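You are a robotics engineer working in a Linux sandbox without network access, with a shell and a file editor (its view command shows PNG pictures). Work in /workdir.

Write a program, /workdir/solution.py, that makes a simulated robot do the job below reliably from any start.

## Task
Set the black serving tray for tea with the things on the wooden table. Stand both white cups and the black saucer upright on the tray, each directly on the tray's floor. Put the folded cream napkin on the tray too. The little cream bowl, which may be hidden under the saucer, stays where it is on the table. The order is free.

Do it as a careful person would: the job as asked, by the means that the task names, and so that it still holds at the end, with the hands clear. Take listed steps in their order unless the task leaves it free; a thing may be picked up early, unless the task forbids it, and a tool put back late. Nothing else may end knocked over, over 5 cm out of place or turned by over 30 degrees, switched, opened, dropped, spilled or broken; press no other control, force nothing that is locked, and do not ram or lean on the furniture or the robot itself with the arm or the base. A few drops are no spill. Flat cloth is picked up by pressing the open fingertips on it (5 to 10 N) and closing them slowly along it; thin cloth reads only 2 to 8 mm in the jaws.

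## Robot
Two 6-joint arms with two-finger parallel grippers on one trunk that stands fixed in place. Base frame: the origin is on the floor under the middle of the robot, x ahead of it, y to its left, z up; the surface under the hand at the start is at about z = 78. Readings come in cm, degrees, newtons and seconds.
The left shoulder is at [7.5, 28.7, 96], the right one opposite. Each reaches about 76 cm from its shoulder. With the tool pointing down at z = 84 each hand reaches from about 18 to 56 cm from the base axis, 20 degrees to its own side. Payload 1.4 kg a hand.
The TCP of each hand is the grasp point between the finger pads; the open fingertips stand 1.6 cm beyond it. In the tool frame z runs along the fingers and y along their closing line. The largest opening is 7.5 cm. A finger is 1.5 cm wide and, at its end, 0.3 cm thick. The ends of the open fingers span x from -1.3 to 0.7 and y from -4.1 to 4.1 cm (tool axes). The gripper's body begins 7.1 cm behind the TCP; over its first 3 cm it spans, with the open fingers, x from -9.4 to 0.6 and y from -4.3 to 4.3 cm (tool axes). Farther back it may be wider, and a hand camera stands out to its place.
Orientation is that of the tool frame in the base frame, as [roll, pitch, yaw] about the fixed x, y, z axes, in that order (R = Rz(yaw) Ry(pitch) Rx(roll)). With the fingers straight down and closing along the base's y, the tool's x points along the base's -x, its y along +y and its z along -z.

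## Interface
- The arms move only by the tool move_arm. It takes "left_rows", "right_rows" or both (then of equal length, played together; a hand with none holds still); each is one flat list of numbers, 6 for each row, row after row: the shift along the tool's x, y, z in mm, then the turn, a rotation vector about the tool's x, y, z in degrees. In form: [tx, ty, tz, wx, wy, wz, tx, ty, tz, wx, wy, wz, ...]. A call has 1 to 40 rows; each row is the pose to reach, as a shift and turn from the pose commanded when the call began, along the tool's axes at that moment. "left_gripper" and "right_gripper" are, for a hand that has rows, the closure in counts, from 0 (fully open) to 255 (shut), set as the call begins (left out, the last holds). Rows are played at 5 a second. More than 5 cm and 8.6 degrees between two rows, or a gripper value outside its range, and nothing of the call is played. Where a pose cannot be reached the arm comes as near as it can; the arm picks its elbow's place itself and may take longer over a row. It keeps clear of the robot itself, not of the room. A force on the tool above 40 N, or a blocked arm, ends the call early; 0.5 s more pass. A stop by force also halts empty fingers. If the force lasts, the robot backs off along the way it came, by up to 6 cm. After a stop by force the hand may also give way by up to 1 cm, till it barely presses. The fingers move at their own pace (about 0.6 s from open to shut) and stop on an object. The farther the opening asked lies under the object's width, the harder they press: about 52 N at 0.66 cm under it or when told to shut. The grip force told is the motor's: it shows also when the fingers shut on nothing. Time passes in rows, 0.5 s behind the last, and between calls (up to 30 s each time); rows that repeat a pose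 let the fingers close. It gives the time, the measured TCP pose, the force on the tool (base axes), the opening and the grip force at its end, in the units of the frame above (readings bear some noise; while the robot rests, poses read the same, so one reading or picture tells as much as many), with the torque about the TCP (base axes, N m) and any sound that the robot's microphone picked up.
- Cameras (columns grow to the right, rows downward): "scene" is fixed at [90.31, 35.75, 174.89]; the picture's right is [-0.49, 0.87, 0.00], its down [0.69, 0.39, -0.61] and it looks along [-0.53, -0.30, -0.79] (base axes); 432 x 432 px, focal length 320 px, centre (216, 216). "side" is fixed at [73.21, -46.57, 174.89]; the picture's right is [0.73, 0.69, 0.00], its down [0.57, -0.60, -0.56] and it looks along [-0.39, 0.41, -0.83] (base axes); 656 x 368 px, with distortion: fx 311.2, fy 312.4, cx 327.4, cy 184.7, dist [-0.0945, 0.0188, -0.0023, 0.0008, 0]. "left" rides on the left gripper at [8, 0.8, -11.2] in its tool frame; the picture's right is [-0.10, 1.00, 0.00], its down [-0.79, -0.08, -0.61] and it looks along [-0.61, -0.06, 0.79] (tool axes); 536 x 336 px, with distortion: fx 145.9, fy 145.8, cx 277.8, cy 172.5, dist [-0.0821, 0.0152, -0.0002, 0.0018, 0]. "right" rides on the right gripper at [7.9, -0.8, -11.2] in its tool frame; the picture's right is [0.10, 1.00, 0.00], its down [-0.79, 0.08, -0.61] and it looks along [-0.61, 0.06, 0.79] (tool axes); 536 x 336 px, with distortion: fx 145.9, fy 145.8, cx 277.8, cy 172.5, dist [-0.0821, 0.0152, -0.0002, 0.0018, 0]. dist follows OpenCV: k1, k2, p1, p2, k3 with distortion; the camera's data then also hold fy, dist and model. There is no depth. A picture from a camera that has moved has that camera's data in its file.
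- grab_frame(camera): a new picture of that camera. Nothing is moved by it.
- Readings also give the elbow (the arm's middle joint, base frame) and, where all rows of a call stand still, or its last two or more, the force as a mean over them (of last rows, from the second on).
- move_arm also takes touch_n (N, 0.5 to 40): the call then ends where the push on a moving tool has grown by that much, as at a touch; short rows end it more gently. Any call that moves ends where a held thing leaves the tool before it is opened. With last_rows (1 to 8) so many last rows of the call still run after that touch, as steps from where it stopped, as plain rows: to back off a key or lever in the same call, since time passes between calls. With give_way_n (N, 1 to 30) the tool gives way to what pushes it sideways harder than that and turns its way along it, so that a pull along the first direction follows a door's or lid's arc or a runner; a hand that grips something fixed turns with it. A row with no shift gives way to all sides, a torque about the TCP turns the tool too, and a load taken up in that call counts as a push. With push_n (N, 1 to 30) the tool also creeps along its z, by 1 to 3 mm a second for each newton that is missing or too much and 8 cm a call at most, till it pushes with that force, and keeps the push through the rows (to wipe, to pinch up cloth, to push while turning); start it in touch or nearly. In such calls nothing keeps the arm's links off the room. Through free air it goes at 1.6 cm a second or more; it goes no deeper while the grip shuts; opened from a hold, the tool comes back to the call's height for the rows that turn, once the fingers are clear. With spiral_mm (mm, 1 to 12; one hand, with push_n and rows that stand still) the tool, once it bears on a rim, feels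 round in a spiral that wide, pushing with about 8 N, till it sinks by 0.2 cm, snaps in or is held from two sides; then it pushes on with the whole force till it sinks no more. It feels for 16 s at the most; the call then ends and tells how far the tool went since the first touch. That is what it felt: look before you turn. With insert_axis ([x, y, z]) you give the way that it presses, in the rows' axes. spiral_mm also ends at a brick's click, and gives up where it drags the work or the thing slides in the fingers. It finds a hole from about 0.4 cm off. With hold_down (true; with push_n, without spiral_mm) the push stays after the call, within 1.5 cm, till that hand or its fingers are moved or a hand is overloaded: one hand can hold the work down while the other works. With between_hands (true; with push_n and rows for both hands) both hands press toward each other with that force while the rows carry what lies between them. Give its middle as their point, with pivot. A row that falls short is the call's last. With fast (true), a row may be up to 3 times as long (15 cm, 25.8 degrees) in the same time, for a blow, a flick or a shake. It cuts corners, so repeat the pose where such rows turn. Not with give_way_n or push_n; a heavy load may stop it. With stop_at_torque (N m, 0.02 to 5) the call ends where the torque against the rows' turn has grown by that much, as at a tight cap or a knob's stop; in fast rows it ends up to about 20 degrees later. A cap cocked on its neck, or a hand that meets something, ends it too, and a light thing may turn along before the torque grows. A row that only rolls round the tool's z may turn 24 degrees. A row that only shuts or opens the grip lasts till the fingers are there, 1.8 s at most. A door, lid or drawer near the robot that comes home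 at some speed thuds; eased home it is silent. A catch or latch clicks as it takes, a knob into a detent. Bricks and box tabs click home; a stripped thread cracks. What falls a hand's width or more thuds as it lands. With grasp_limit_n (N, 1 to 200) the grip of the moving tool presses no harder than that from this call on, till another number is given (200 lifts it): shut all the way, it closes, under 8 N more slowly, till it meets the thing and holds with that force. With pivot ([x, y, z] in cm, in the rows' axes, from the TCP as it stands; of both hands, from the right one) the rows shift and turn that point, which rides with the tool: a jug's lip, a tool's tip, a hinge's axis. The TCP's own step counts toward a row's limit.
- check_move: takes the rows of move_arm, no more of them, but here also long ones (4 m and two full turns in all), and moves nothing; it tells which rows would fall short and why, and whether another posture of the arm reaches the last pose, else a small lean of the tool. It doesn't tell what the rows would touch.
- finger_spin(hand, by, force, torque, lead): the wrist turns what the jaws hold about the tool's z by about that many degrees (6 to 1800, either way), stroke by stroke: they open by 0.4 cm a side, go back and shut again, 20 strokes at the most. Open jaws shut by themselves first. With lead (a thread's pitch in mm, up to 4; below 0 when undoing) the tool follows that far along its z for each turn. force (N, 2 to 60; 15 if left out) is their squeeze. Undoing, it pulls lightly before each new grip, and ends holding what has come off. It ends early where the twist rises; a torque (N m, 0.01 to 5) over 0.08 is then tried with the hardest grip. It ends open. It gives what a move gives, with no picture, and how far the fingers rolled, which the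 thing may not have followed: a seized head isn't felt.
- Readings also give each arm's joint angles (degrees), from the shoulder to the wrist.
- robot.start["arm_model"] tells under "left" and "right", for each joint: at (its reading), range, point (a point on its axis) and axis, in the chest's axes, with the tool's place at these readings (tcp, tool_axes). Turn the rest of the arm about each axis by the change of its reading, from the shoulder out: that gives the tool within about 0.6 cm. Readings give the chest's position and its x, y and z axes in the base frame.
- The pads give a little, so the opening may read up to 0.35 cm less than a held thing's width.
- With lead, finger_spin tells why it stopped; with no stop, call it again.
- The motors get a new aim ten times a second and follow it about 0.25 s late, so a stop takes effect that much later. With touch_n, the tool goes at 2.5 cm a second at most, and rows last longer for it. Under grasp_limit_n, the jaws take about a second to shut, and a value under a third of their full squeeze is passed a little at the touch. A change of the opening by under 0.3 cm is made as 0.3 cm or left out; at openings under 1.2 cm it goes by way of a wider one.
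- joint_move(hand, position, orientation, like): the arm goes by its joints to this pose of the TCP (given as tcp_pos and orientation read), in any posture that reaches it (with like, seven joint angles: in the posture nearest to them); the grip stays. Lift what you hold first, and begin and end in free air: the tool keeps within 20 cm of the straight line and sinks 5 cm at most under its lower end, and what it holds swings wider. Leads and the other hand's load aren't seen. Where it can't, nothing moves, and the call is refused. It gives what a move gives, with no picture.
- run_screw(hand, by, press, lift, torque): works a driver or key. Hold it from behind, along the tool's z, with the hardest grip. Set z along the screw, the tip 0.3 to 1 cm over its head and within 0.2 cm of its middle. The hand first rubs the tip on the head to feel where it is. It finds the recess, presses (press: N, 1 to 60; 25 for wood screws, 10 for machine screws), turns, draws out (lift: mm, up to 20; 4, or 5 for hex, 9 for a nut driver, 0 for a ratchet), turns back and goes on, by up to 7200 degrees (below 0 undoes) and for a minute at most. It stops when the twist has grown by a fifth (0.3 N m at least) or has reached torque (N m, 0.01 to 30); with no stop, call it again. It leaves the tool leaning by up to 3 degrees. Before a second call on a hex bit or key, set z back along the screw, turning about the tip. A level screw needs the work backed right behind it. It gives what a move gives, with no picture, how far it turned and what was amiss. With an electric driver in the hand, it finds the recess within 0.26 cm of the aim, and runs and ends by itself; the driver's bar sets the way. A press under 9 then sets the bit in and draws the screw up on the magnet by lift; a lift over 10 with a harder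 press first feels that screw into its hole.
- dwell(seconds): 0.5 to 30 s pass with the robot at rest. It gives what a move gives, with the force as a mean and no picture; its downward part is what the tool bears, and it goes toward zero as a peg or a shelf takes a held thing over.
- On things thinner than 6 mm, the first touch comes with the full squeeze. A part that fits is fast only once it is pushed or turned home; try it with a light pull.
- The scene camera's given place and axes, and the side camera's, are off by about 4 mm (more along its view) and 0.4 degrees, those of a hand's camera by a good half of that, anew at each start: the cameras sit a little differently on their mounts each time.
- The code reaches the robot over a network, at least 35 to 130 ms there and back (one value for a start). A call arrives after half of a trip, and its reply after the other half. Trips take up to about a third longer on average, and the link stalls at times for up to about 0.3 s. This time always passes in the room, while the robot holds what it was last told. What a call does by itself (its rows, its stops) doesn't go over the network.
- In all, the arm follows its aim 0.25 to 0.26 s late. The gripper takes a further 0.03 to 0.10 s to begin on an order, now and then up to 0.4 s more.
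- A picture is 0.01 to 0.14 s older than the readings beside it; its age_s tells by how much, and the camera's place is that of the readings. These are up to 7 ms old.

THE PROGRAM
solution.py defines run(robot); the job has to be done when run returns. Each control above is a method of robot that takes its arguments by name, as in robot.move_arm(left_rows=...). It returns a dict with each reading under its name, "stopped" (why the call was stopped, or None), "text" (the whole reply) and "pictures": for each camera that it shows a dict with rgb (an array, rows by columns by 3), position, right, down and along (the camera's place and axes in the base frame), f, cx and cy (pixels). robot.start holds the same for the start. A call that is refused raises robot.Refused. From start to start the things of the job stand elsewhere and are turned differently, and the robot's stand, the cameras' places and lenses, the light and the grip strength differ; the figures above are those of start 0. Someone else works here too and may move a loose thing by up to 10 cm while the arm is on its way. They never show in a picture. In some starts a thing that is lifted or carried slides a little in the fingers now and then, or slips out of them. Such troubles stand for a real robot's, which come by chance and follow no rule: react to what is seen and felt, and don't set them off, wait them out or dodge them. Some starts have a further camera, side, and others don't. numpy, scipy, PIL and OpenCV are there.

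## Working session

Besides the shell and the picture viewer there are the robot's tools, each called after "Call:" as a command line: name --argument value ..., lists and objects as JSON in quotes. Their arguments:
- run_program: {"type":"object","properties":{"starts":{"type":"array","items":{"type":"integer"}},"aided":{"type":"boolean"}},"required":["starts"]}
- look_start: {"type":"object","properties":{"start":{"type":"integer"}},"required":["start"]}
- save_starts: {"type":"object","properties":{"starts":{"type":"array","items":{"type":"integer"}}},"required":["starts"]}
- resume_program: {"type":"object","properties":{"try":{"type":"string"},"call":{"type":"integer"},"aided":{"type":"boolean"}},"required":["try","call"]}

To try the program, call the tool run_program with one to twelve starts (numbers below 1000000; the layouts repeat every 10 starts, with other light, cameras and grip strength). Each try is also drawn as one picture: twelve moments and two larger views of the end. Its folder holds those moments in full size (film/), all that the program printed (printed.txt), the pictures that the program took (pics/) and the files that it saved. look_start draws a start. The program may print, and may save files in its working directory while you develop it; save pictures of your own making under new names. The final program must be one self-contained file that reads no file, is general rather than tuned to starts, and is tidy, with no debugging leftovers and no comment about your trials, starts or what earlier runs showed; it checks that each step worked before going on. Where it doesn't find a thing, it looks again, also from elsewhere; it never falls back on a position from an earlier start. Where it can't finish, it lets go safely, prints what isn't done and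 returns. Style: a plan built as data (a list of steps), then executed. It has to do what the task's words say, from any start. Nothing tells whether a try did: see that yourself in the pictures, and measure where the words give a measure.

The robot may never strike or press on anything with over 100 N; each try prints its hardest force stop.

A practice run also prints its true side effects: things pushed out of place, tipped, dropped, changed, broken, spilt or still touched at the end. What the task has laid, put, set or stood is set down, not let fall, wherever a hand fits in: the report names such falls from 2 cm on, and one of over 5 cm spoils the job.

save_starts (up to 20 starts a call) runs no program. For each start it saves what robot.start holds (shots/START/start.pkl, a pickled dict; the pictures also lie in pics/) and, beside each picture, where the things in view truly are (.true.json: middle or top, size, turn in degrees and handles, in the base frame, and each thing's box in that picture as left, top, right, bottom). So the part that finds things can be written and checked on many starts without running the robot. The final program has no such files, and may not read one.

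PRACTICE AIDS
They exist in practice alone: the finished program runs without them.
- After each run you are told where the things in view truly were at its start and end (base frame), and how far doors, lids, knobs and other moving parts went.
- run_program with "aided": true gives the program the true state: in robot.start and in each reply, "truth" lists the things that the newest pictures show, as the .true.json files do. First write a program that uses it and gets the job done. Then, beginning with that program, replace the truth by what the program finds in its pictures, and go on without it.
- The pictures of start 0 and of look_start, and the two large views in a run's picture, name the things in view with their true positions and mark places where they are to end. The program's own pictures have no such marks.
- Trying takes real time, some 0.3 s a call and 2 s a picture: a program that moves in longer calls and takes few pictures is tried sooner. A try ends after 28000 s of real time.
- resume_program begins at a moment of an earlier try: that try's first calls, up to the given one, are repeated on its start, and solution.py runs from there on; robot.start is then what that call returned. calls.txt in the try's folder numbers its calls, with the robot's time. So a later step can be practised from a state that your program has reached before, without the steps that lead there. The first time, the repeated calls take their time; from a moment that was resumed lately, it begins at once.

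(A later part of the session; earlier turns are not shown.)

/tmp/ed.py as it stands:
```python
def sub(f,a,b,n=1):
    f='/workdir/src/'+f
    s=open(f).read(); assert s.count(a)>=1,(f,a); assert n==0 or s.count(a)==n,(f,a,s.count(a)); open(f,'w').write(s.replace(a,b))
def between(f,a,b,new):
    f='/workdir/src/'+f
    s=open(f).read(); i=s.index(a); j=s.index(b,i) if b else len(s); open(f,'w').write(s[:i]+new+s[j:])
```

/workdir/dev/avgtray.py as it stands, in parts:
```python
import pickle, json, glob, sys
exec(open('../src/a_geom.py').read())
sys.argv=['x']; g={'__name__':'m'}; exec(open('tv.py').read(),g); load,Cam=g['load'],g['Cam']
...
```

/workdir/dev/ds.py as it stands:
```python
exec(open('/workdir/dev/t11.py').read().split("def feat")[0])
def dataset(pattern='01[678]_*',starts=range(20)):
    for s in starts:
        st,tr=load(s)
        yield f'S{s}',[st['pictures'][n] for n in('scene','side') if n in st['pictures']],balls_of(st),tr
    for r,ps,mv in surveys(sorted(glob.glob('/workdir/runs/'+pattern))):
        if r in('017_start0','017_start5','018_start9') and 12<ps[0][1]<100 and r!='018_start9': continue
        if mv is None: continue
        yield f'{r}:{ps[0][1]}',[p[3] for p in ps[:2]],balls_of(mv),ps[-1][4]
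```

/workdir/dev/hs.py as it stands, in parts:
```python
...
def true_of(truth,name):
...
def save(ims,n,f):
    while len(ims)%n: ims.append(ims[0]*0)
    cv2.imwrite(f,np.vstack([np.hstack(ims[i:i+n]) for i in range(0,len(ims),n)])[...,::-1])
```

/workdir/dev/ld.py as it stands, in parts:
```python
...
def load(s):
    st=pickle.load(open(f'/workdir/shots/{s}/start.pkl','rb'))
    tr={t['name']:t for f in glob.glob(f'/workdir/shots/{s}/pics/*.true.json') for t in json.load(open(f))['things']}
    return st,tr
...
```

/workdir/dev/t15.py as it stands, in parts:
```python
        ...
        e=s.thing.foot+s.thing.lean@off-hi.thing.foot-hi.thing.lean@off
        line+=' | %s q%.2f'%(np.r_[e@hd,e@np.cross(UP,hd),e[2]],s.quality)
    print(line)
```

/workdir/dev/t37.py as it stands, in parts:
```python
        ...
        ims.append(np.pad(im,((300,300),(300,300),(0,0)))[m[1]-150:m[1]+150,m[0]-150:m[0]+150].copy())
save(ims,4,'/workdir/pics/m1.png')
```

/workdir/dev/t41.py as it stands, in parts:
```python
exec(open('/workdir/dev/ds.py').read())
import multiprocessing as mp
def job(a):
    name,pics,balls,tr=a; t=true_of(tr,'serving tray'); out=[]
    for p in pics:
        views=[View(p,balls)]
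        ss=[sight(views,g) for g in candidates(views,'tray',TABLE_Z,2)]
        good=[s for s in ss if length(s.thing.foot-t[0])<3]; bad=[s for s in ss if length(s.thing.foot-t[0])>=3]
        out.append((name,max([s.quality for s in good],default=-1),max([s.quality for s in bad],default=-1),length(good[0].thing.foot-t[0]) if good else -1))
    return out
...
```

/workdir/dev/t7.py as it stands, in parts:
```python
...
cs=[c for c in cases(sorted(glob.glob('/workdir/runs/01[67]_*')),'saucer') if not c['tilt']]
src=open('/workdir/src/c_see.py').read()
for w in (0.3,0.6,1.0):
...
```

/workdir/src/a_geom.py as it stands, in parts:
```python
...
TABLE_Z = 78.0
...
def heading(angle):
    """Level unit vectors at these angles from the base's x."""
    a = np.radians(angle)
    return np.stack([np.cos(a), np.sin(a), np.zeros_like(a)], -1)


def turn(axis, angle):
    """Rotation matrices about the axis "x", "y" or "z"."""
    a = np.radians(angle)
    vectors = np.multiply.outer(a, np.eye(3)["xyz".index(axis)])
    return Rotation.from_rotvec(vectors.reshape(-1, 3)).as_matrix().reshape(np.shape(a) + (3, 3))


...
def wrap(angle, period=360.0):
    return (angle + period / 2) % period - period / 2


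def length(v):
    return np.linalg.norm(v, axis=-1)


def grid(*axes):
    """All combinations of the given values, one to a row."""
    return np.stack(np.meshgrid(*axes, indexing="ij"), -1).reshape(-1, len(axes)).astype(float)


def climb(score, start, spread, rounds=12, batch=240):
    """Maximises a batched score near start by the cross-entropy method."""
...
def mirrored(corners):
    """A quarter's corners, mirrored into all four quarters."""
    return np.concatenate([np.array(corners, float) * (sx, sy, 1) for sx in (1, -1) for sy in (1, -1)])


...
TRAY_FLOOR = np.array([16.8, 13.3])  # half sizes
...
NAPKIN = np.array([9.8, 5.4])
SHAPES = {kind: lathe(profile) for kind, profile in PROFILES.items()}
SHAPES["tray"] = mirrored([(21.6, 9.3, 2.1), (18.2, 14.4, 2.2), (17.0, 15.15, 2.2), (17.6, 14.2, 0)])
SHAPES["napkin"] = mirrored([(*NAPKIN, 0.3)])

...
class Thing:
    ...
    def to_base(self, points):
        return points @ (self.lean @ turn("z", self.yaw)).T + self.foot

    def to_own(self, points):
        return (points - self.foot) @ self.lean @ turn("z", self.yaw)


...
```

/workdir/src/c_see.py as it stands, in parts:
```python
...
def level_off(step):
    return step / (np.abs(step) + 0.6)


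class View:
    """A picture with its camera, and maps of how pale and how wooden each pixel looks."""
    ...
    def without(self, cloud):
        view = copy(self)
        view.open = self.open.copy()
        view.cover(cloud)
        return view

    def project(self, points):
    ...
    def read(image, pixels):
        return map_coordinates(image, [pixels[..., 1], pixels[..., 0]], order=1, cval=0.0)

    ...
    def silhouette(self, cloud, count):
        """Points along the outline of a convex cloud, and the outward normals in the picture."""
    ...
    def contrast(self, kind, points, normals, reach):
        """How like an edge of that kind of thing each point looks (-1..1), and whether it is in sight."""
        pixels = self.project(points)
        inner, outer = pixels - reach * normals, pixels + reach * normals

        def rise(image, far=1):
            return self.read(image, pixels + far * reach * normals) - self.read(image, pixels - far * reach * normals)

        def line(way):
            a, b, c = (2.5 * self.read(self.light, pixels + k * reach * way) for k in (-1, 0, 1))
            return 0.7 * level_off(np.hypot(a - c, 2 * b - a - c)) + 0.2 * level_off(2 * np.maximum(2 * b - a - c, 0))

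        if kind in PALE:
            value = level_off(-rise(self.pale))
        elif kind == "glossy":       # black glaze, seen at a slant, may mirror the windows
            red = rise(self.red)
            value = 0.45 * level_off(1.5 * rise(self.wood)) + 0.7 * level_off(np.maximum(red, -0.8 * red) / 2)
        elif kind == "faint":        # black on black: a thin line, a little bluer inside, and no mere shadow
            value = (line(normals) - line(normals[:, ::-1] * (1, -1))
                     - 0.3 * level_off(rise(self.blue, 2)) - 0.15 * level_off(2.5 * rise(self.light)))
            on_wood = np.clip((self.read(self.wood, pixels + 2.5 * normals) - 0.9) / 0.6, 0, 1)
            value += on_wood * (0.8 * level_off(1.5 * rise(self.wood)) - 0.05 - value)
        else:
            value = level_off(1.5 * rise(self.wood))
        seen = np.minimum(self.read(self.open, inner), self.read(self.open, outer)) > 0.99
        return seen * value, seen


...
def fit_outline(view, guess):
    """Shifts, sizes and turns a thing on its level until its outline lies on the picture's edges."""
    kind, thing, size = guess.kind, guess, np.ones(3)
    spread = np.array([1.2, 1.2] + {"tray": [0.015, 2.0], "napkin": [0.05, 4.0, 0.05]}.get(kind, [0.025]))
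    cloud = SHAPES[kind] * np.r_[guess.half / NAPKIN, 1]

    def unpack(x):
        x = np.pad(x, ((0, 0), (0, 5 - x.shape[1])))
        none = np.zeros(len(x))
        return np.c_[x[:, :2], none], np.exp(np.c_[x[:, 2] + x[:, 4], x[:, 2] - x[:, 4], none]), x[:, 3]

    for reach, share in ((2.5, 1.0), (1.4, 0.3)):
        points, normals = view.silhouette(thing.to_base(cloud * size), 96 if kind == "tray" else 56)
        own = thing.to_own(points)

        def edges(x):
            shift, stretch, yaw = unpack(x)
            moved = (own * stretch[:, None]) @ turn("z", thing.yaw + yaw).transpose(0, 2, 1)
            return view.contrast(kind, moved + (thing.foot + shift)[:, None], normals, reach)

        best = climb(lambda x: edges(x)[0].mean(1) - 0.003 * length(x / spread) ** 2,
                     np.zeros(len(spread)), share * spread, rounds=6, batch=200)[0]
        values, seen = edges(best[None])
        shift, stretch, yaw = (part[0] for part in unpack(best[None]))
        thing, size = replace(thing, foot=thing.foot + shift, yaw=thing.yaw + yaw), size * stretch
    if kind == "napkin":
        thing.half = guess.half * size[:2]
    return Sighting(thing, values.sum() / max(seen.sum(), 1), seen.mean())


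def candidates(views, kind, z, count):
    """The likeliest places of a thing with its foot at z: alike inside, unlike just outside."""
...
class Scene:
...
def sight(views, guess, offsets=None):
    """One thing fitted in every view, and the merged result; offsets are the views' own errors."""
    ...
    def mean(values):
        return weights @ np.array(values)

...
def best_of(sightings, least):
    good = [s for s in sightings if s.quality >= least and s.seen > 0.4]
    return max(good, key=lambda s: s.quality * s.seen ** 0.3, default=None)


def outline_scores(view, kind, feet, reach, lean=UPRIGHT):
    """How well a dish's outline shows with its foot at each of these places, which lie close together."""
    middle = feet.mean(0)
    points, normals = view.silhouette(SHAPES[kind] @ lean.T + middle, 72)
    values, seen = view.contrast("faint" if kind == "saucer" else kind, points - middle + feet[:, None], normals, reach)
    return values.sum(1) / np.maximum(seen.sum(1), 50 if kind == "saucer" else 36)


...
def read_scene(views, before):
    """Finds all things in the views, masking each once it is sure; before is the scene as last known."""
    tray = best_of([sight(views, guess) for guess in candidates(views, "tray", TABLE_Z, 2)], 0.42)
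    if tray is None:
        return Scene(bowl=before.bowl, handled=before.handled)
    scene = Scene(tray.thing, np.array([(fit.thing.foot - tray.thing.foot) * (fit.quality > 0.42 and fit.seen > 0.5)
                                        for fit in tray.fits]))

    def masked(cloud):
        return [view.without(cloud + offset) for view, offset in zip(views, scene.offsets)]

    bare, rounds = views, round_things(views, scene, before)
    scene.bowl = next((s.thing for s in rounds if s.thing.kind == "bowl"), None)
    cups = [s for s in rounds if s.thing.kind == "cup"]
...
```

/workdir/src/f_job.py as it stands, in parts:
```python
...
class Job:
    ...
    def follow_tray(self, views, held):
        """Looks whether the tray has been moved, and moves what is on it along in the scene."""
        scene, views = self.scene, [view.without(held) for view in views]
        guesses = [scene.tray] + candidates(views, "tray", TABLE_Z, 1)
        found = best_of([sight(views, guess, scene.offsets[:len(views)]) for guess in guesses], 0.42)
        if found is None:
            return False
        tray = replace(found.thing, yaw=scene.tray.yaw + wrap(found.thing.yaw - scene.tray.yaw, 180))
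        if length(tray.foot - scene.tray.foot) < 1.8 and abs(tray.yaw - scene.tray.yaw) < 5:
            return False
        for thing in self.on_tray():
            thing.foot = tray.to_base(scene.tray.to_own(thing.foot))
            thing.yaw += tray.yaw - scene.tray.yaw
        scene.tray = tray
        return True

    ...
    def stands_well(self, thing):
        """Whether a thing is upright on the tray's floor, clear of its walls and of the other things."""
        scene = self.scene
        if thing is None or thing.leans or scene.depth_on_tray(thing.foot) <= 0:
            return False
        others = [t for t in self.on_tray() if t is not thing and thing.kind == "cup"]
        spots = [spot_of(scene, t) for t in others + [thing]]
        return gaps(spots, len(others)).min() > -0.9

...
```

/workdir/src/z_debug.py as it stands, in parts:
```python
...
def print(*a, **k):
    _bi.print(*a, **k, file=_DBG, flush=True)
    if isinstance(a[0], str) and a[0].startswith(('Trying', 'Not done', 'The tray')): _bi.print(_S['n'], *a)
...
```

```bash
cd /workdir/dev; cat > /tmp/v.py <<'EOF'
exec(open('/workdir/dev/ds.py').read())
ims=[]
xs=np.arange(-26,26,.125); ys=np.arange(-19,19,.125)
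P=np.stack([*np.meshgrid(xs,ys),np.full((len(ys),len(xs)),2.2)],-1)
for name,pics,balls,tr in dataset('none',[1004,1064,1084,1094,1001,1057]):
    t=true_of(tr,'serving tray'); tray=Thing('tray',t[0],wrap(t[1],180))
    for p in pics:
        v=View(p,balls); px=v.project(tray.to_base(P)).astype(np.float32)
        im=cv2.remap((255*(v.rgb/255.)**.7).astype(np.uint8),px[...,0],px[...,1],cv2.INTER_CUBIC)
        s=fit_outline(v,tray)
        q=tray.to_own(v.silhouette(s.thing.to_base(SHAPES['tray']),80)[0])
        for a in q: cv2.circle(im,(int((a[0]+26)*8),int((a[1]+19)*8)),1,(255,0,0),-1)
        cv2.putText(im,name+' %s q%.2f'%((s.thing.foot-tray.foot)[:2].round(1),s.quality),(5,15),0,.5,(255,255,0),1); ims.append(im)
save(ims,4,'/workdir/pics/m1.png')
EOF
python3 /tmp/v.py
```

```text
(no output)
```

View /workdir/pics/m1.png

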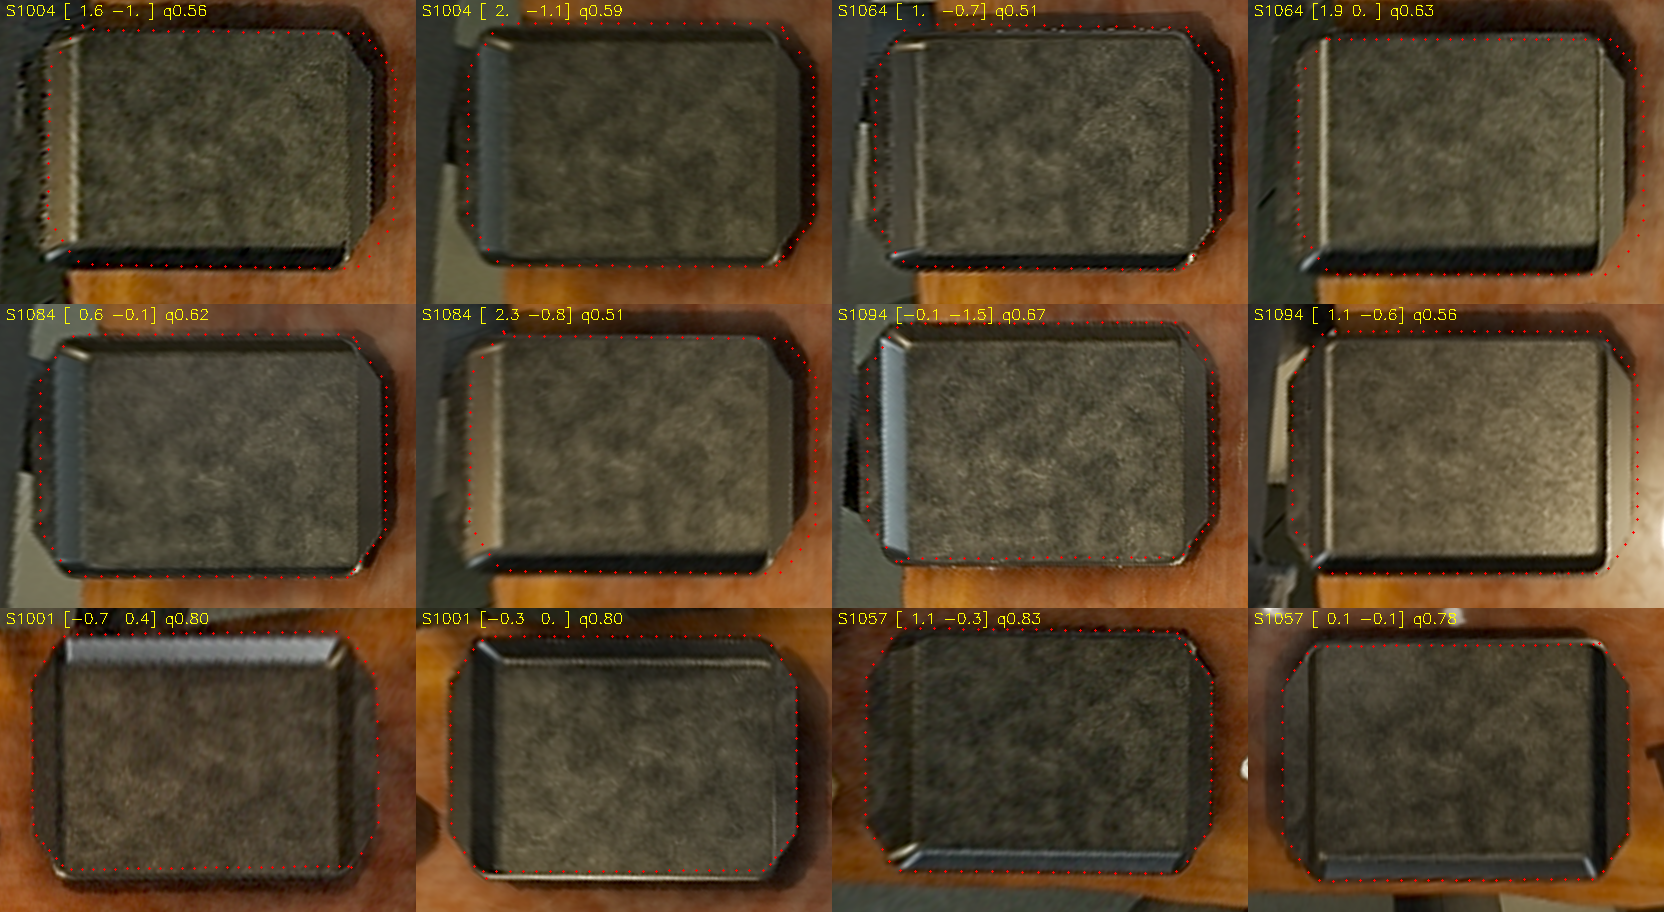

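```bash
cd /workdir/dev; cat > t43.py <<'EOF'
# tray data with each view's own error taken from the other things
exec(open('/workdir/dev/ds.py').read())
import multiprocessing as mp
def job(a):
    name,pics,balls,tr=a; t=true_of(tr,'serving tray'); out=[]
    for k,p in enumerate(pics):
        v=View(p,balls); offs=[]
        for n,kind in(('small cup','cup'),('large cup','cup'),('saucer','saucer')):
            u=true_of(tr,n)
            if u[2]>2 or kind=='saucer' and u[0][2]<80: continue
            f=fit_outline(v,Thing(kind,u[0]))
            if f.quality>0.55 and f.seen>0.6: offs.append(f.thing.foot-u[0])
        if len(offs)>=2: out.append(dict(name=name,k=k,pic=p,balls=balls,tray=Thing('tray',t[0]+np.mean(offs,0),wrap(t[1],180)),tr=tr))
    return out
if __name__=='__main__':
    S=sorted(int(s.split('/')[-1]) for s in glob.glob('/workdir/shots/*'))
    D=list(dataset('none',S)); seen={}
    for d in dataset('02[01]_*',[]): seen.setdefault(d[0].split(':')[0],[]).append(d)
    D+=[x for v in seen.values() for x in (v[1],v[-1])]
    with mp.Pool(2) as p: R=sum(p.map(job,D,4),[])
    pickle.dump(R,open('trays.pkl','wb')); print(len(R))
EOF
export OMP_NUM_THREADS=1 OPENBLAS_NUM_THREADS=1; time python3 t43.py; cat > /tmp/v.py <<'EOF'
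exec(open('/workdir/dev/ds.py').read())
import matplotlib; matplotlib.use('Agg'); import matplotlib.pyplot as plt
R=pickle.load(open('trays.pkl','rb'))[:240]
fig,ax=plt.subplots(4,2,figsize=(14,10))
prof={}
for d in R:
    v=View(d['pic'],d['balls']); tray=d['tray']; cam=tray.to_own(v.place)
    for axis in(0,1):
        for sg in(1,-1):
            us=np.arange(11,24,.1); along=np.linspace(-1,1,21)*(9 if axis==0 else 13)
            slant=(sg*cam[axis]-TRAY_FLOOR[axis])/cam[2]
            for zi,z in enumerate((0.3,2.2)):
                P=np.zeros((len(us),21,3)); P[...,axis]=sg*us[:,None]; P[...,1-axis]=along; P[...,2]=z
                L=v.read(v.light,v.project(tray.to_base(P))).mean(1)
                g=np.abs(L[6:]-L[:-6]); prof.setdefault((axis,zi,int(np.digitize(slant,[-.45,-.15,.15]))),[]).append(level_off(g))
for (axis,zi,b),g in sorted(prof.items()):
    ax[b,axis].plot(us[3:-3],np.mean(g,0),label='z%d n%d'%(zi,len(g))); ax[b,axis].legend(); ax[b,axis].grid(True); ax[b,axis].set_xticks(range(11,24))
plt.tight_layout(); plt.savefig('/workdir/pics/m1.png',dpi=80)
EOF
python3 /tmp/v.py
```

```text
324
real	0m22.410s
user	0m37.832s
sys	0m2.403s
Traceback (most recent call last):
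  File "/tmp/v.py", line 2, in <module>
    import matplotlib; matplotlib.use('Agg'); import matplotlib.pyplot as plt
    ^^^^^^^^^^^^^^^^^
ModuleNotFoundError: No module named 'matplotlib'
```

View /workdir/pics/m1.png

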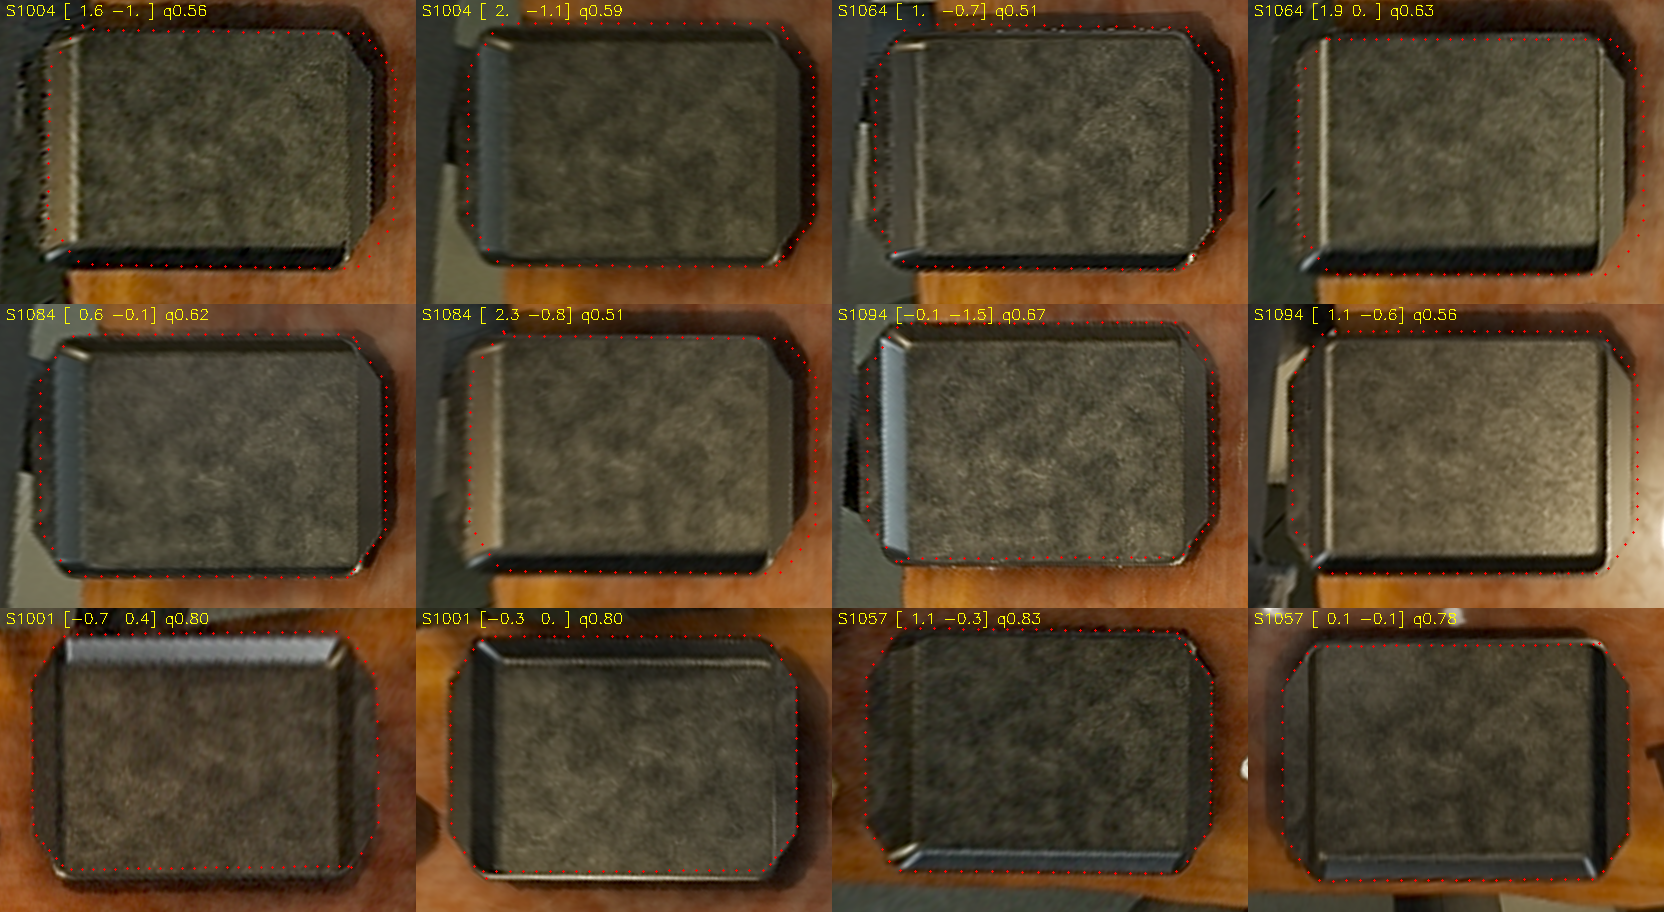

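```bash
cd /workdir/dev; python3 - <<'EOF'
s=open('/tmp/v.py').read()
s=s.replace("import matplotlib; matplotlib.use('Agg'); import matplotlib.pyplot as plt\n","").replace("fig,ax=plt.subplots(4,2,figsize=(14,10))\n","")
s=s[:s.index("for (axis,zi,b)")]+'''
for (axis,zi,b),g in sorted(prof.items()):
    m=np.mean(g,0); u=us[3:-3]
    pk=[i for i in range(3,len(m)-3) if m[i]==m[max(0,i-5):i+6].max() and m[i]>0.2]
    print('xy'[axis],'z',(0.3,2.2)[zi],'slant',b,len(g),[(round(float(u[i]),1),round(float(m[i]),2)) for i in pk], 'base %.2f'%m[:8].mean())
'''
exec(s)
EOF
```

```text
x z 0.3 slant 0 201 [(18.1, 0.6), (20.5, 0.39), (23.3, 0.42)] base 0.08
x z 0.3 slant 1 47 [(17.8, 0.74), (19.4, 0.63), (22.3, 0.51)] base 0.07
x z 0.3 slant 2 47 [(17.5, 0.74), (18.5, 0.67), (21.5, 0.45)] base 0.08
x z 0.3 slant 3 185 [(17.0, 0.55), (20.8, 0.54), (22.0, 0.55)] base 0.06
x z 2.2 slant 0 201 [(16.5, 0.58), (18.9, 0.53), (21.6, 0.58)] base 0.06
x z 2.2 slant 1 47 [(17.2, 0.73), (18.8, 0.66), (21.6, 0.55)] base 0.08
x z 2.2 slant 2 47 [(17.5, 0.74), (18.6, 0.7), (21.5, 0.47)] base 0.09
x z 2.2 slant 3 185 [(17.9, 0.52), (21.6, 0.65), (22.8, 0.51)] base 0.10
y z 0.3 slant 0 186 [(11.9, 0.2), (14.1, 0.68), (16.5, 0.58)] base 0.18
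y z 0.3 slant 1 56 [(13.8, 0.76), (15.1, 0.6), (17.1, 0.33)] base 0.17
y z 0.3 slant 2 56 [(13.6, 0.75), (14.5, 0.66), (17.2, 0.36)] base 0.13
y z 0.3 slant 3 182 [(13.5, 0.58), (15.4, 0.41), (17.4, 0.4)] base 0.12
y z 2.2 slant 0 186 [(12.7, 0.62), (15.0, 0.63)] base 0.40
y z 2.2 slant 1 56 [(13.2, 0.75), (14.5, 0.65), (16.4, 0.33)] base 0.14
y z 2.2 slant 2 56 [(13.7, 0.75), (14.6, 0.69), (17.1, 0.35)] base 0.11
y z 2.2 slant 3 182 [(15.0, 0.64), (16.6, 0.4), (17.9, 0.39)] base 0.07
```

```bash
cd /workdir/dev; cat > t44.py <<'EOF'
exec(open('/workdir/dev/ds.py').read())
import multiprocessing as mp
R=pickle.load(open('trays.pkl','rb'))
def creases(A,B,n=10):
    sides=[]
    for half in (A,B):
        for axis in (0,1):
            for sg in (1,-1):
                p=np.tile(np.array(half,float),(n,1)); p[:,axis]*=sg; p[:,1-axis]*=0.75*np.linspace(-1,1,n); sides.append(p)
    return np.array(sides)
def fit(view,guess,w,coh,A,B,g=1.0):
    kind,thing,size='tray',guess,np.ones(3); spread=np.array([1.2,1.2,.015,2.0]); C=creases(A,B)
    def unpack(x):
        x=np.pad(x,((0,0),(0,1))); none=np.zeros(len(x))
        return np.c_[x[:,:2],none],np.exp(np.c_[x[:,2],x[:,2],none]),x[:,3]
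    for reach,share in((2.5,1.0),(1.4,.3)):
        points,normals=view.silhouette(thing.to_base(SHAPES['tray']*size),96); own=thing.to_own(points)
        cp=view.project(thing.to_base(C*size)); al=cp[:,-1]-cp[:,0]; cn=(al[:,::-1]*(1,-1)/length(al)[:,None])[:,None]*0.6*reach
        def edges(x):
            shift,stretch,yaw=unpack(x); Rm=turn('z',thing.yaw+yaw).transpose(0,2,1)
            moved=(own*stretch[:,None])@Rm+(thing.foot+shift)[:,None]
            v,seen=view.contrast(kind,moved,normals,reach)
            px=view.project(((C*size).reshape(-1,3)*stretch[:,None])@Rm+(thing.foot+shift)[:,None]).reshape(len(x),*C.shape[:2],2)
            r=view.read(view.open,px)*level_off(g*(view.read(view.light,px+cn)-view.read(view.light,px-cn)))
            inner=np.abs(r.mean(2)).mean(1) if coh else np.abs(r).mean((1,2))
            return v,seen,inner
        def score(x):
            v,s,i=edges(x); return v.mean(1)+w*i-0.003*length(x/spread)**2
        best=climb(score,np.zeros(4),share*spread,rounds=6,batch=200)[0]
        v,seen,i=edges(best[None]); shift,stretch,yaw=(p[0] for p in unpack(best[None]))
        thing,size=replace(thing,foot=thing.foot+shift,yaw=thing.yaw+yaw),size*stretch
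    return thing,v.sum()/max(seen.sum(),1),i[0]
CF=eval(sys.argv[1])
def job(d):
    v=View(d['pic'],d['balls']); out=[]
    cs=candidates([v],'tray',TABLE_Z,4); cs=[c for c in cs if length(c.foot-cs[0].foot)<22]
    for cf in CF:
        fs=[fit(v,c,*cf) for c in cs]; t,q,i=max(fs,key=lambda f:f[1]+cf[0]*f[2])
        e=d['tray'].to_own(t.foot); out.append((e[0],e[1],q,i))
    return out
if __name__=='__main__':
    sel=[d for i,d in enumerate(R) if d['name'].split(':')[0][-1]=='4' or i%3==0]
    with mp.Pool(2) as p: E=np.array(p.map(job,sel,4))
    four=np.array([d['name'].split(':')[0][-1]=='4' for d in sel])
    for k,cf in enumerate(CF):
        n=length(E[:,k,:2]); print(cf,'L4',np.percentile(n[four],[50,90,100]).round(2),'rest',np.percentile(n[~four],[50,90,100]).round(2),'q',np.percentile(E[:,k,2],[0,10]).round(2),'i',np.percentile(E[:,k,3],[0,10,50]).round(2),[sel[i]['name']+'/%d'%sel[i]['k'] for i in np.argsort(-n)[:3]])
EOF
export OMP_NUM_THREADS=1 OPENBLAS_NUM_THREADS=1; time python3 t44.py "[(w,c,(17.5,13.6,1.0),(18.6,14.6,2.1)) for w,c in((0,0),(0.6,0),(0.6,1),(1.2,1))]"
```

```text
(0, 0, (17.5, 13.6, 1.0), (18.6, 14.6, 2.1)) L4 [1.11 2.77 3.79] rest [0.34 0.79 1.22] q [0.48 0.56] i [0.25 0.33 0.49] ['S1034/1', '021_start34:24/0', 'S1084/1']
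(0.6, 0, (17.5, 13.6, 1.0), (18.6, 14.6, 2.1)) L4 [0.68 1.12 2.17] rest [0.23 0.57 2.19] q [0.38 0.54] i [0.33 0.46 0.58] ['020_start20:19/0', 'S1064/0', 'S1034/0']
(0.6, 1, (17.5, 13.6, 1.0), (18.6, 14.6, 2.1)) L4 [0.58 1.04 2.66] rest [0.26 0.64 2.18] q [0.37 0.54] i [0.22 0.35 0.57] ['S1064/0', '020_start20:19/0', '021_start24:23/0']
(1.2, 1, (17.5, 13.6, 1.0), (18.6, 14.6, 2.1)) L4 [0.46 0.77 2.73] rest [0.27 0.61 2.58] q [0.29 0.5 ] i [0.29 0.46 0.58] ['021_start24:111/1', '020_start20:19/0', 'S1094/1']
real	1m44.679s
user	3m18.851s
sys	0m1.050s
```

```bash
cd /workdir/dev; python3 - <<'EOF'
s=open('t44.py').read()
s=s.replace("def creases(A,B,n=10):","def creases(A,B,outer,n=10):").replace("    return np.array(sides)","    if outer:\n        for sg in(1,-1): sides.append(np.c_[np.full(n,21.6*sg),np.linspace(-8,8,n),np.full(n,2.1)])\n    return np.array(sides)")
s=s.replace("def fit(view,guess,w,coh,A,B,g=1.0):","def fit(view,guess,w,coh,outer,g,sz,rounds,rr,A=(17.5,13.6,1.0),B=(18.6,14.6,2.1)):").replace("creases(A,B)","creases(A,B,outer)").replace("[1.2,1.2,.015,2.0]","[1.2,1.2,sz,2.0]").replace("rounds=6","rounds=rounds").replace("0.6*reach","rr*reach")
open('t44.py','w').write(s)
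EOF
export OMP_NUM_THREADS=1 OPENBLAS_NUM_THREADS=1; time python3 t44.py "[(1,1,1,1,.015,6,.6),(1,1,1,1,.006,6,.6),(1,1,1,2,.006,6,.6),(1,0,1,1,.006,6,.6),(1,1,1,1,.006,10,.6),(1,1,1,2,.006,6,.4),(1,1,0,2,.006,6,.6)]"
```

```text
(1, 1, 1, 1, 0.015, 6, 0.6) L4 [0.46 1.   1.45] rest [0.26 0.56 2.48] q [0.36 0.51] i [0.28 0.46 0.58] ['020_start20:19/0', 'S1080/1', 'S1054/0']
(1, 1, 1, 1, 0.006, 6, 0.6) L4 [0.34 0.77 1.58] rest [0.25 0.5  2.46] q [0.36 0.47] i [0.25 0.48 0.58] ['020_start20:19/0', 'S1004/1', 'S1044/1']
(1, 1, 1, 2, 0.006, 6, 0.6) L4 [0.44 0.81 1.51] rest [0.26 0.55 2.45] q [0.37 0.47] i [0.31 0.59 0.7 ] ['020_start20:19/0', 'S1004/1', 'S1044/1']
(1, 0, 1, 1, 0.006, 6, 0.6) L4 [0.25 0.56 2.57] rest [0.22 0.45 2.3 ] q [0.36 0.46] i [0.45 0.51 0.6 ] ['S1064/0', '020_start20:19/0', '021_start30:111/1']
(1, 1, 1, 1, 0.006, 10, 0.6) L4 [0.38 0.81 1.58] rest [0.25 0.52 2.46] q [0.36 0.47] i [0.26 0.48 0.58] ['020_start20:19/0', 'S1004/1', 'S1044/1']
(1, 1, 1, 2, 0.006, 6, 0.4) L4 [0.3  0.64 1.  ] rest [0.26 0.51 2.47] q [0.35 0.44] i [0.33 0.55 0.65] ['020_start20:19/0', 'S1044/1', 'S1070/0']
(1, 1, 0, 2, 0.006, 6, 0.6) L4 [0.46 0.81 2.7 ] rest [0.27 0.59 2.57] q [0.29 0.51] i [0.34 0.57 0.71] ['021_start24:111/1', '020_start20:19/0', 'S16/1']
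real	3m26.882s
user	6m32.047s
sys	0m1.050s
```

```bash
cd /workdir; cat > /tmp/e1.py <<'EOF'
exec(open('/tmp/ed.py').read())
sub('a_geom.py','''SHAPES["napkin"] =''','''TRAY_CREASES = [mirrored([(17.5, 13.6, 1.0)]), mirrored([(18.6, 14.6, 2.1)]), SHAPES["tray"]]
SHAPES["napkin"] =''')
sub('c_see.py','''        elif kind == "glossy":''','''        elif kind == "crease":       # lighter or darker, as the lamps stand
            value = np.abs(level_off(1.5 * rise(self.light, 0.45)))
        elif kind == "glossy":''')
between('c_see.py','''    spread = np.array([1.2, 1.2] + {"tray"''','''    def unpack(x):''','''    spread = np.array([1.2, 1.2] + {"tray": [0.006, 2.0], "napkin": [0.05, 4.0, 0.05]}.get(kind, [0.025]))
    outlines = [(kind, SHAPES[kind] * np.r_[guess.half / NAPKIN, 1], 56)]
    if kind == "tray":               # its shadow, or glare, may take the colour out of the wood beside it
        outlines = [(kind, SHAPES[kind], 96)] + [("crease", cloud, 36) for cloud in TRAY_CREASES]

''')
between('c_see.py','''        points, normals = view.silhouette(thing.to_base(cloud * size), 96''','''        best = climb(lambda x: edges''','''        lines = [(look, *view.silhouette(thing.to_base(cloud * size), count)) for look, cloud, count in outlines]

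        def edges(x):
            shift, stretch, yaw = unpack(x)
            spin, foot = turn("z", thing.yaw + yaw).transpose(0, 2, 1), (thing.foot + shift)[:, None]
            return np.concatenate([view.contrast(look, (thing.to_own(points) * stretch[:, None]) @ spin + foot, normals, reach)
                                   for look, points, normals in lines], -1)

''')
sub('c_see.py','edges(x)[0].mean(1) - 0.003 * length','edges(x)[0].mean(1) - (0.0015 if kind == "tray" else 0.003) * length')
EOF
python3 /tmp/e1.py; dev/mk.sh; cd dev; cat > t45.py <<'EOF'
exec(open('/workdir/dev/ds.py').read())
import multiprocessing as mp
R=pickle.load(open('trays.pkl','rb'))
def job(d):
    v=View(d['pic'],d['balls']); t0=time.time()
    fs=[fit_outline(v,c) for c in candidates([v],'tray',TABLE_Z,5)]; t0=time.time()-t0
    i=int(np.argmax([f.quality*f.seen**.3 for f in fs])); b=fs[i]; e=d['tray'].to_own(b.thing.foot)
    return e[0],e[1],b.quality,max([f.quality for f in fs if length(f.thing.foot-d['tray'].foot)>3 and f.seen>.4],default=0),i,t0,wrap(b.thing.yaw-d['tray'].yaw,180)
if __name__=='__main__':
    with mp.Pool(2) as p: E=np.array(p.map(job,R,4))
    four=np.array([d['name'].split(':')[0][-1]=='4' for d in R]); n=length(E[:,:2])
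    print('L4',np.percentile(n[four],[50,90,100]).round(2),'rest',np.percentile(n[~four],[50,90,100]).round(2),[R[i]['name']+'/%d %.1f'%(R[i]['k'],n[i]) for i in np.argsort(-n)[:5]])
    print('q',np.percentile(E[:,2],[0,1,10,50]).round(2),'false',np.percentile(E[:,3],[50,90,99,100]).round(2),'margin',np.sort(E[:,2]-E[:,3])[:6],'which',np.bincount(E[:,4].astype(int)),'t',E[:,5].mean(),'yaw',np.percentile(abs(E[:,6]),[50,90,100]))
EOF
export OMP_NUM_THREADS=1 OPENBLAS_NUM_THREADS=1; time python3 t45.py
```

```text
1722 ../solution.py
L4 [0.27 0.59 0.68] rest [0.17 0.35 2.28] ['020_start20:19/0 2.3', '021_start30:111/1 0.8', 'S1070/0 0.7', 'S1020/1 0.7', 'S1010/1 0.7']
q [0.49 0.51 0.58 0.68] false [0.38 0.44 0.5  0.52] margin [0.06 0.07 0.08 0.08 0.08 0.08] which [226  48  45   4   1] t 0.729538819672149 yaw [0.38 0.86 1.98]
real	2m2.296s
user	3m54.386s
sys	0m1.740s
```

```bash
cd /workdir; cat > /tmp/e1.py <<'EOF'
exec(open('/tmp/ed.py').read())
sub('c_see.py','''def outline_scores(''','''def find_tray(views, former, offsets=None):
    guesses = candidates(views, "tray", TABLE_Z, 3 if former else 5) + ([former] if former else [])
    found = best_of([sight(views, guess, offsets) for guess in guesses], 0.45)
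    return found and best_of([found, sight(views, found.thing, offsets)], 0.45)


def outline_scores(''')
sub('c_see.py','''best_of([sight(views, guess) for guess in candidates(views, "tray", TABLE_Z, 2)], 0.42)''','find_tray(views, before.tray)')
sub('c_see.py','fit.quality > 0.42 and','fit.quality > 0.45 and')
sub('f_job.py','''        scene, views = self.scene, [view.without(held) for view in views]
        guesses = [scene.tray] + candidates(views, "tray", TABLE_Z, 1)
        found = best_of([sight(views, guess, scene.offsets[:len(views)]) for guess in guesses], 0.42)
''','''        scene = self.scene
        found = find_tray([view.without(held) for view in views], scene.tray, scene.offsets[:len(views)])
''')
sub('f_job.py','len(others)).min() > -0.9','len(others)).min() > -0.7')
EOF
python3 /tmp/e1.py; dev/mk.sh; grep -n "^1[89] \|^2[01] " runs/020_start20/dbg.txt | cut -c1-250; cd dev; cat > t46.py <<'EOF'
# follow_tray regression: the tray as found while a hand holds something over it
exec(open('/workdir/dev/ds.py').read())
import multiprocessing as mp
D=pickle.load(open('/workdir/dev/held.pkl','rb'))
def job(d):
    t=true_of(d['tr'],'serving tray'); out=[]
    for k in (1,2):
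        off0=d['trayfits'][0] if k==1 else d['trayoff']
        views=[View(p,d['balls']).without(SHAPES[d['kind']]+d['held']) for p in d['pics'][:k]]
        for shift in (0,1):
            f=find_tray(views,Thing('tray',t[0]+off0+shift*8*heading(t[1]),t[1]),np.array(d['trayfits'][:k])-off0)
            out+=[length(f.thing.foot-t[0]-off0),f.quality,f.seen] if f else [-1,0,0]
    return out
if __name__=='__main__':
    with mp.Pool(2) as p: E=np.array(p.map(job,D,2))
    for j in range(4):
        e=E[:,3*j:3*j+3]; print(j,'none',(e[:,0]<0).sum(),np.percentile(e[:,0],[50,90,100]).round(1),'q',np.percentile(e[:,1],[0,10,50]).round(2),[(D[i]['name'],*e[i].round(2).tolist()) for i in np.argsort(-e[:,0])[:4]])
EOF
export OMP_NUM_THREADS=1 OPENBLAS_NUM_THREADS=1; python3 t38.py; time python3 t46.py
```

```text
1727 ../solution.py
21:18 r swing<travel t45 [ 19.4 -46.1  97.9] el114 Fz -0.6 w 2.4 
22:20 | SCENE | tray[45.7 10.6 78. ] e[ 1.2 -0.4  0. ] y1 | saucer[ 59.9 -20.1  78. ] e[0.6 0.  0. ] | napkin[ 73.4 -24.   78. ] e[0.4 0.1] h[10.1  5.5] y67 | bowl[ 53.1 -30.4  78. ] e[ 0.3 -0.2  0. ] | cup[ 33.8 -30.6  78. ] e[ 0.1 -0.1  0. ] y0 | c
25:21 l swing<travel t56 [56.9 21.3 95.2] el83 Fz -0.1 w 2.16 
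89
0 none 0 [0.1 0.3 2. ] q [0.48 0.59 0.68] [('020_start20:33', 1.97, 0.6, 0.77), ('021_start34:16', 0.65, 0.56, 0.79), ('021_start34:122', 0.53, 0.48, 0.85), ('021_start34:102', 0.49, 0.51, 0.87)]
1 none 0 [0.1 0.3 3.5] q [0.47 0.59 0.68] [('021_start34:16', 3.48, 0.47, 0.81), ('020_start20:33', 1.97, 0.6, 0.77), ('021_start24:104', 0.73, 0.57, 0.91), ('021_start34:122', 0.53, 0.48, 0.85)]
2 none 0 [0.1 0.3 0.8] q [0.55 0.61 0.67] [('030_start43:47', 0.8, 0.67, 0.82), ('020_start20:33', 0.79, 0.61, 0.81), ('021_start24:86', 0.44, 0.59, 0.84), ('021_start34:16', 0.36, 0.6, 0.78)]
3 none 0 [0.1 0.3 0.8] q [0.55 0.6  0.67] [('030_start43:47', 0.8, 0.67, 0.82), ('020_start20:33', 0.79, 0.61, 0.81), ('021_start23:116', 0.51, 0.68, 0.89), ('021_start24:86', 0.44, 0.59, 0.84)]
real	2m50.971s
user	5m31.480s
sys	0m2.260s
```

```bash
cd /workdir/dev; cat > /tmp/v.py <<'EOF'
exec(open('/workdir/dev/ds.py').read())
ims=[]
xs=np.arange(-26,26,.1); ys=np.arange(-19,19,.1)
P=np.stack([*np.meshgrid(xs,ys),np.full((len(ys),len(xs)),2.2)],-1)
for name,pics,balls,tr in dataset('020_start20',[]):
    if name.split(':')[1] not in('3','19'): continue
    t=true_of(tr,'serving tray'); tray=Thing('tray',t[0],wrap(t[1],180))
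    for p in pics:
        v=View(p,balls); px=v.project(tray.to_base(P)).astype(np.float32)
        im=cv2.remap((255*(v.rgb/255.)**.7).astype(np.uint8),px[...,0],px[...,1],cv2.INTER_CUBIC)
        s=find_tray([v],None); s2=fit_outline(v,tray); print(name,s.thing.foot-tray.foot,s.quality,s2.thing.foot-tray.foot,s2.quality)
        q=tray.to_own(v.silhouette(s.thing.to_base(SHAPES['tray']),80)[0])
        for a in q: cv2.circle(im,(int((a[0]+26)*10),int((a[1]+19)*10)),1,(255,0,0),-1)
        ims.append(im)
save(ims,2,'/workdir/pics/m1.png')
EOF
python3 /tmp/v.py
```

```text
020_start20:3 [ 1.94 -1.33  0.  ] 0.5417182 [ 1.93 -1.33  0.  ] 0.54153967
020_start20:3 [0.96 0.14 0.  ] 0.6084393 [0.97 0.14 0.  ] 0.60815734
020_start20:19 [ 1.96 -1.36  0.  ] 0.54988676 [ 1.94 -1.35  0.  ] 0.5484285
020_start20:19 [1.02 0.16 0.  ] 0.6098442 [1.01 0.15 0.  ] 0.609753
```

View /workdir/pics/m1.png

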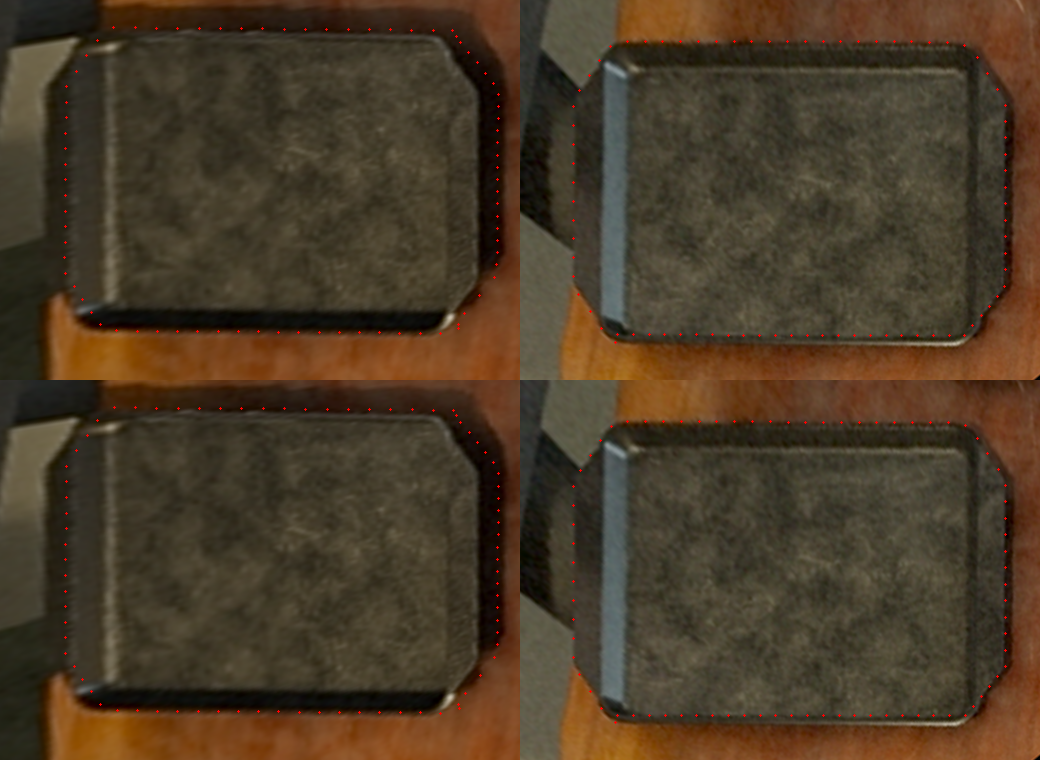

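```bash
cd /workdir/dev; export OMP_NUM_THREADS=1 OPENBLAS_NUM_THREADS=1; time python3 t22.py '021_*' '023_*' '031_*' 2>&1 | cut -c1-200
```

```text
Still running in the background as job /tmp/bash_jobs.1000/d85c4fb7483c (pid 9704).
```

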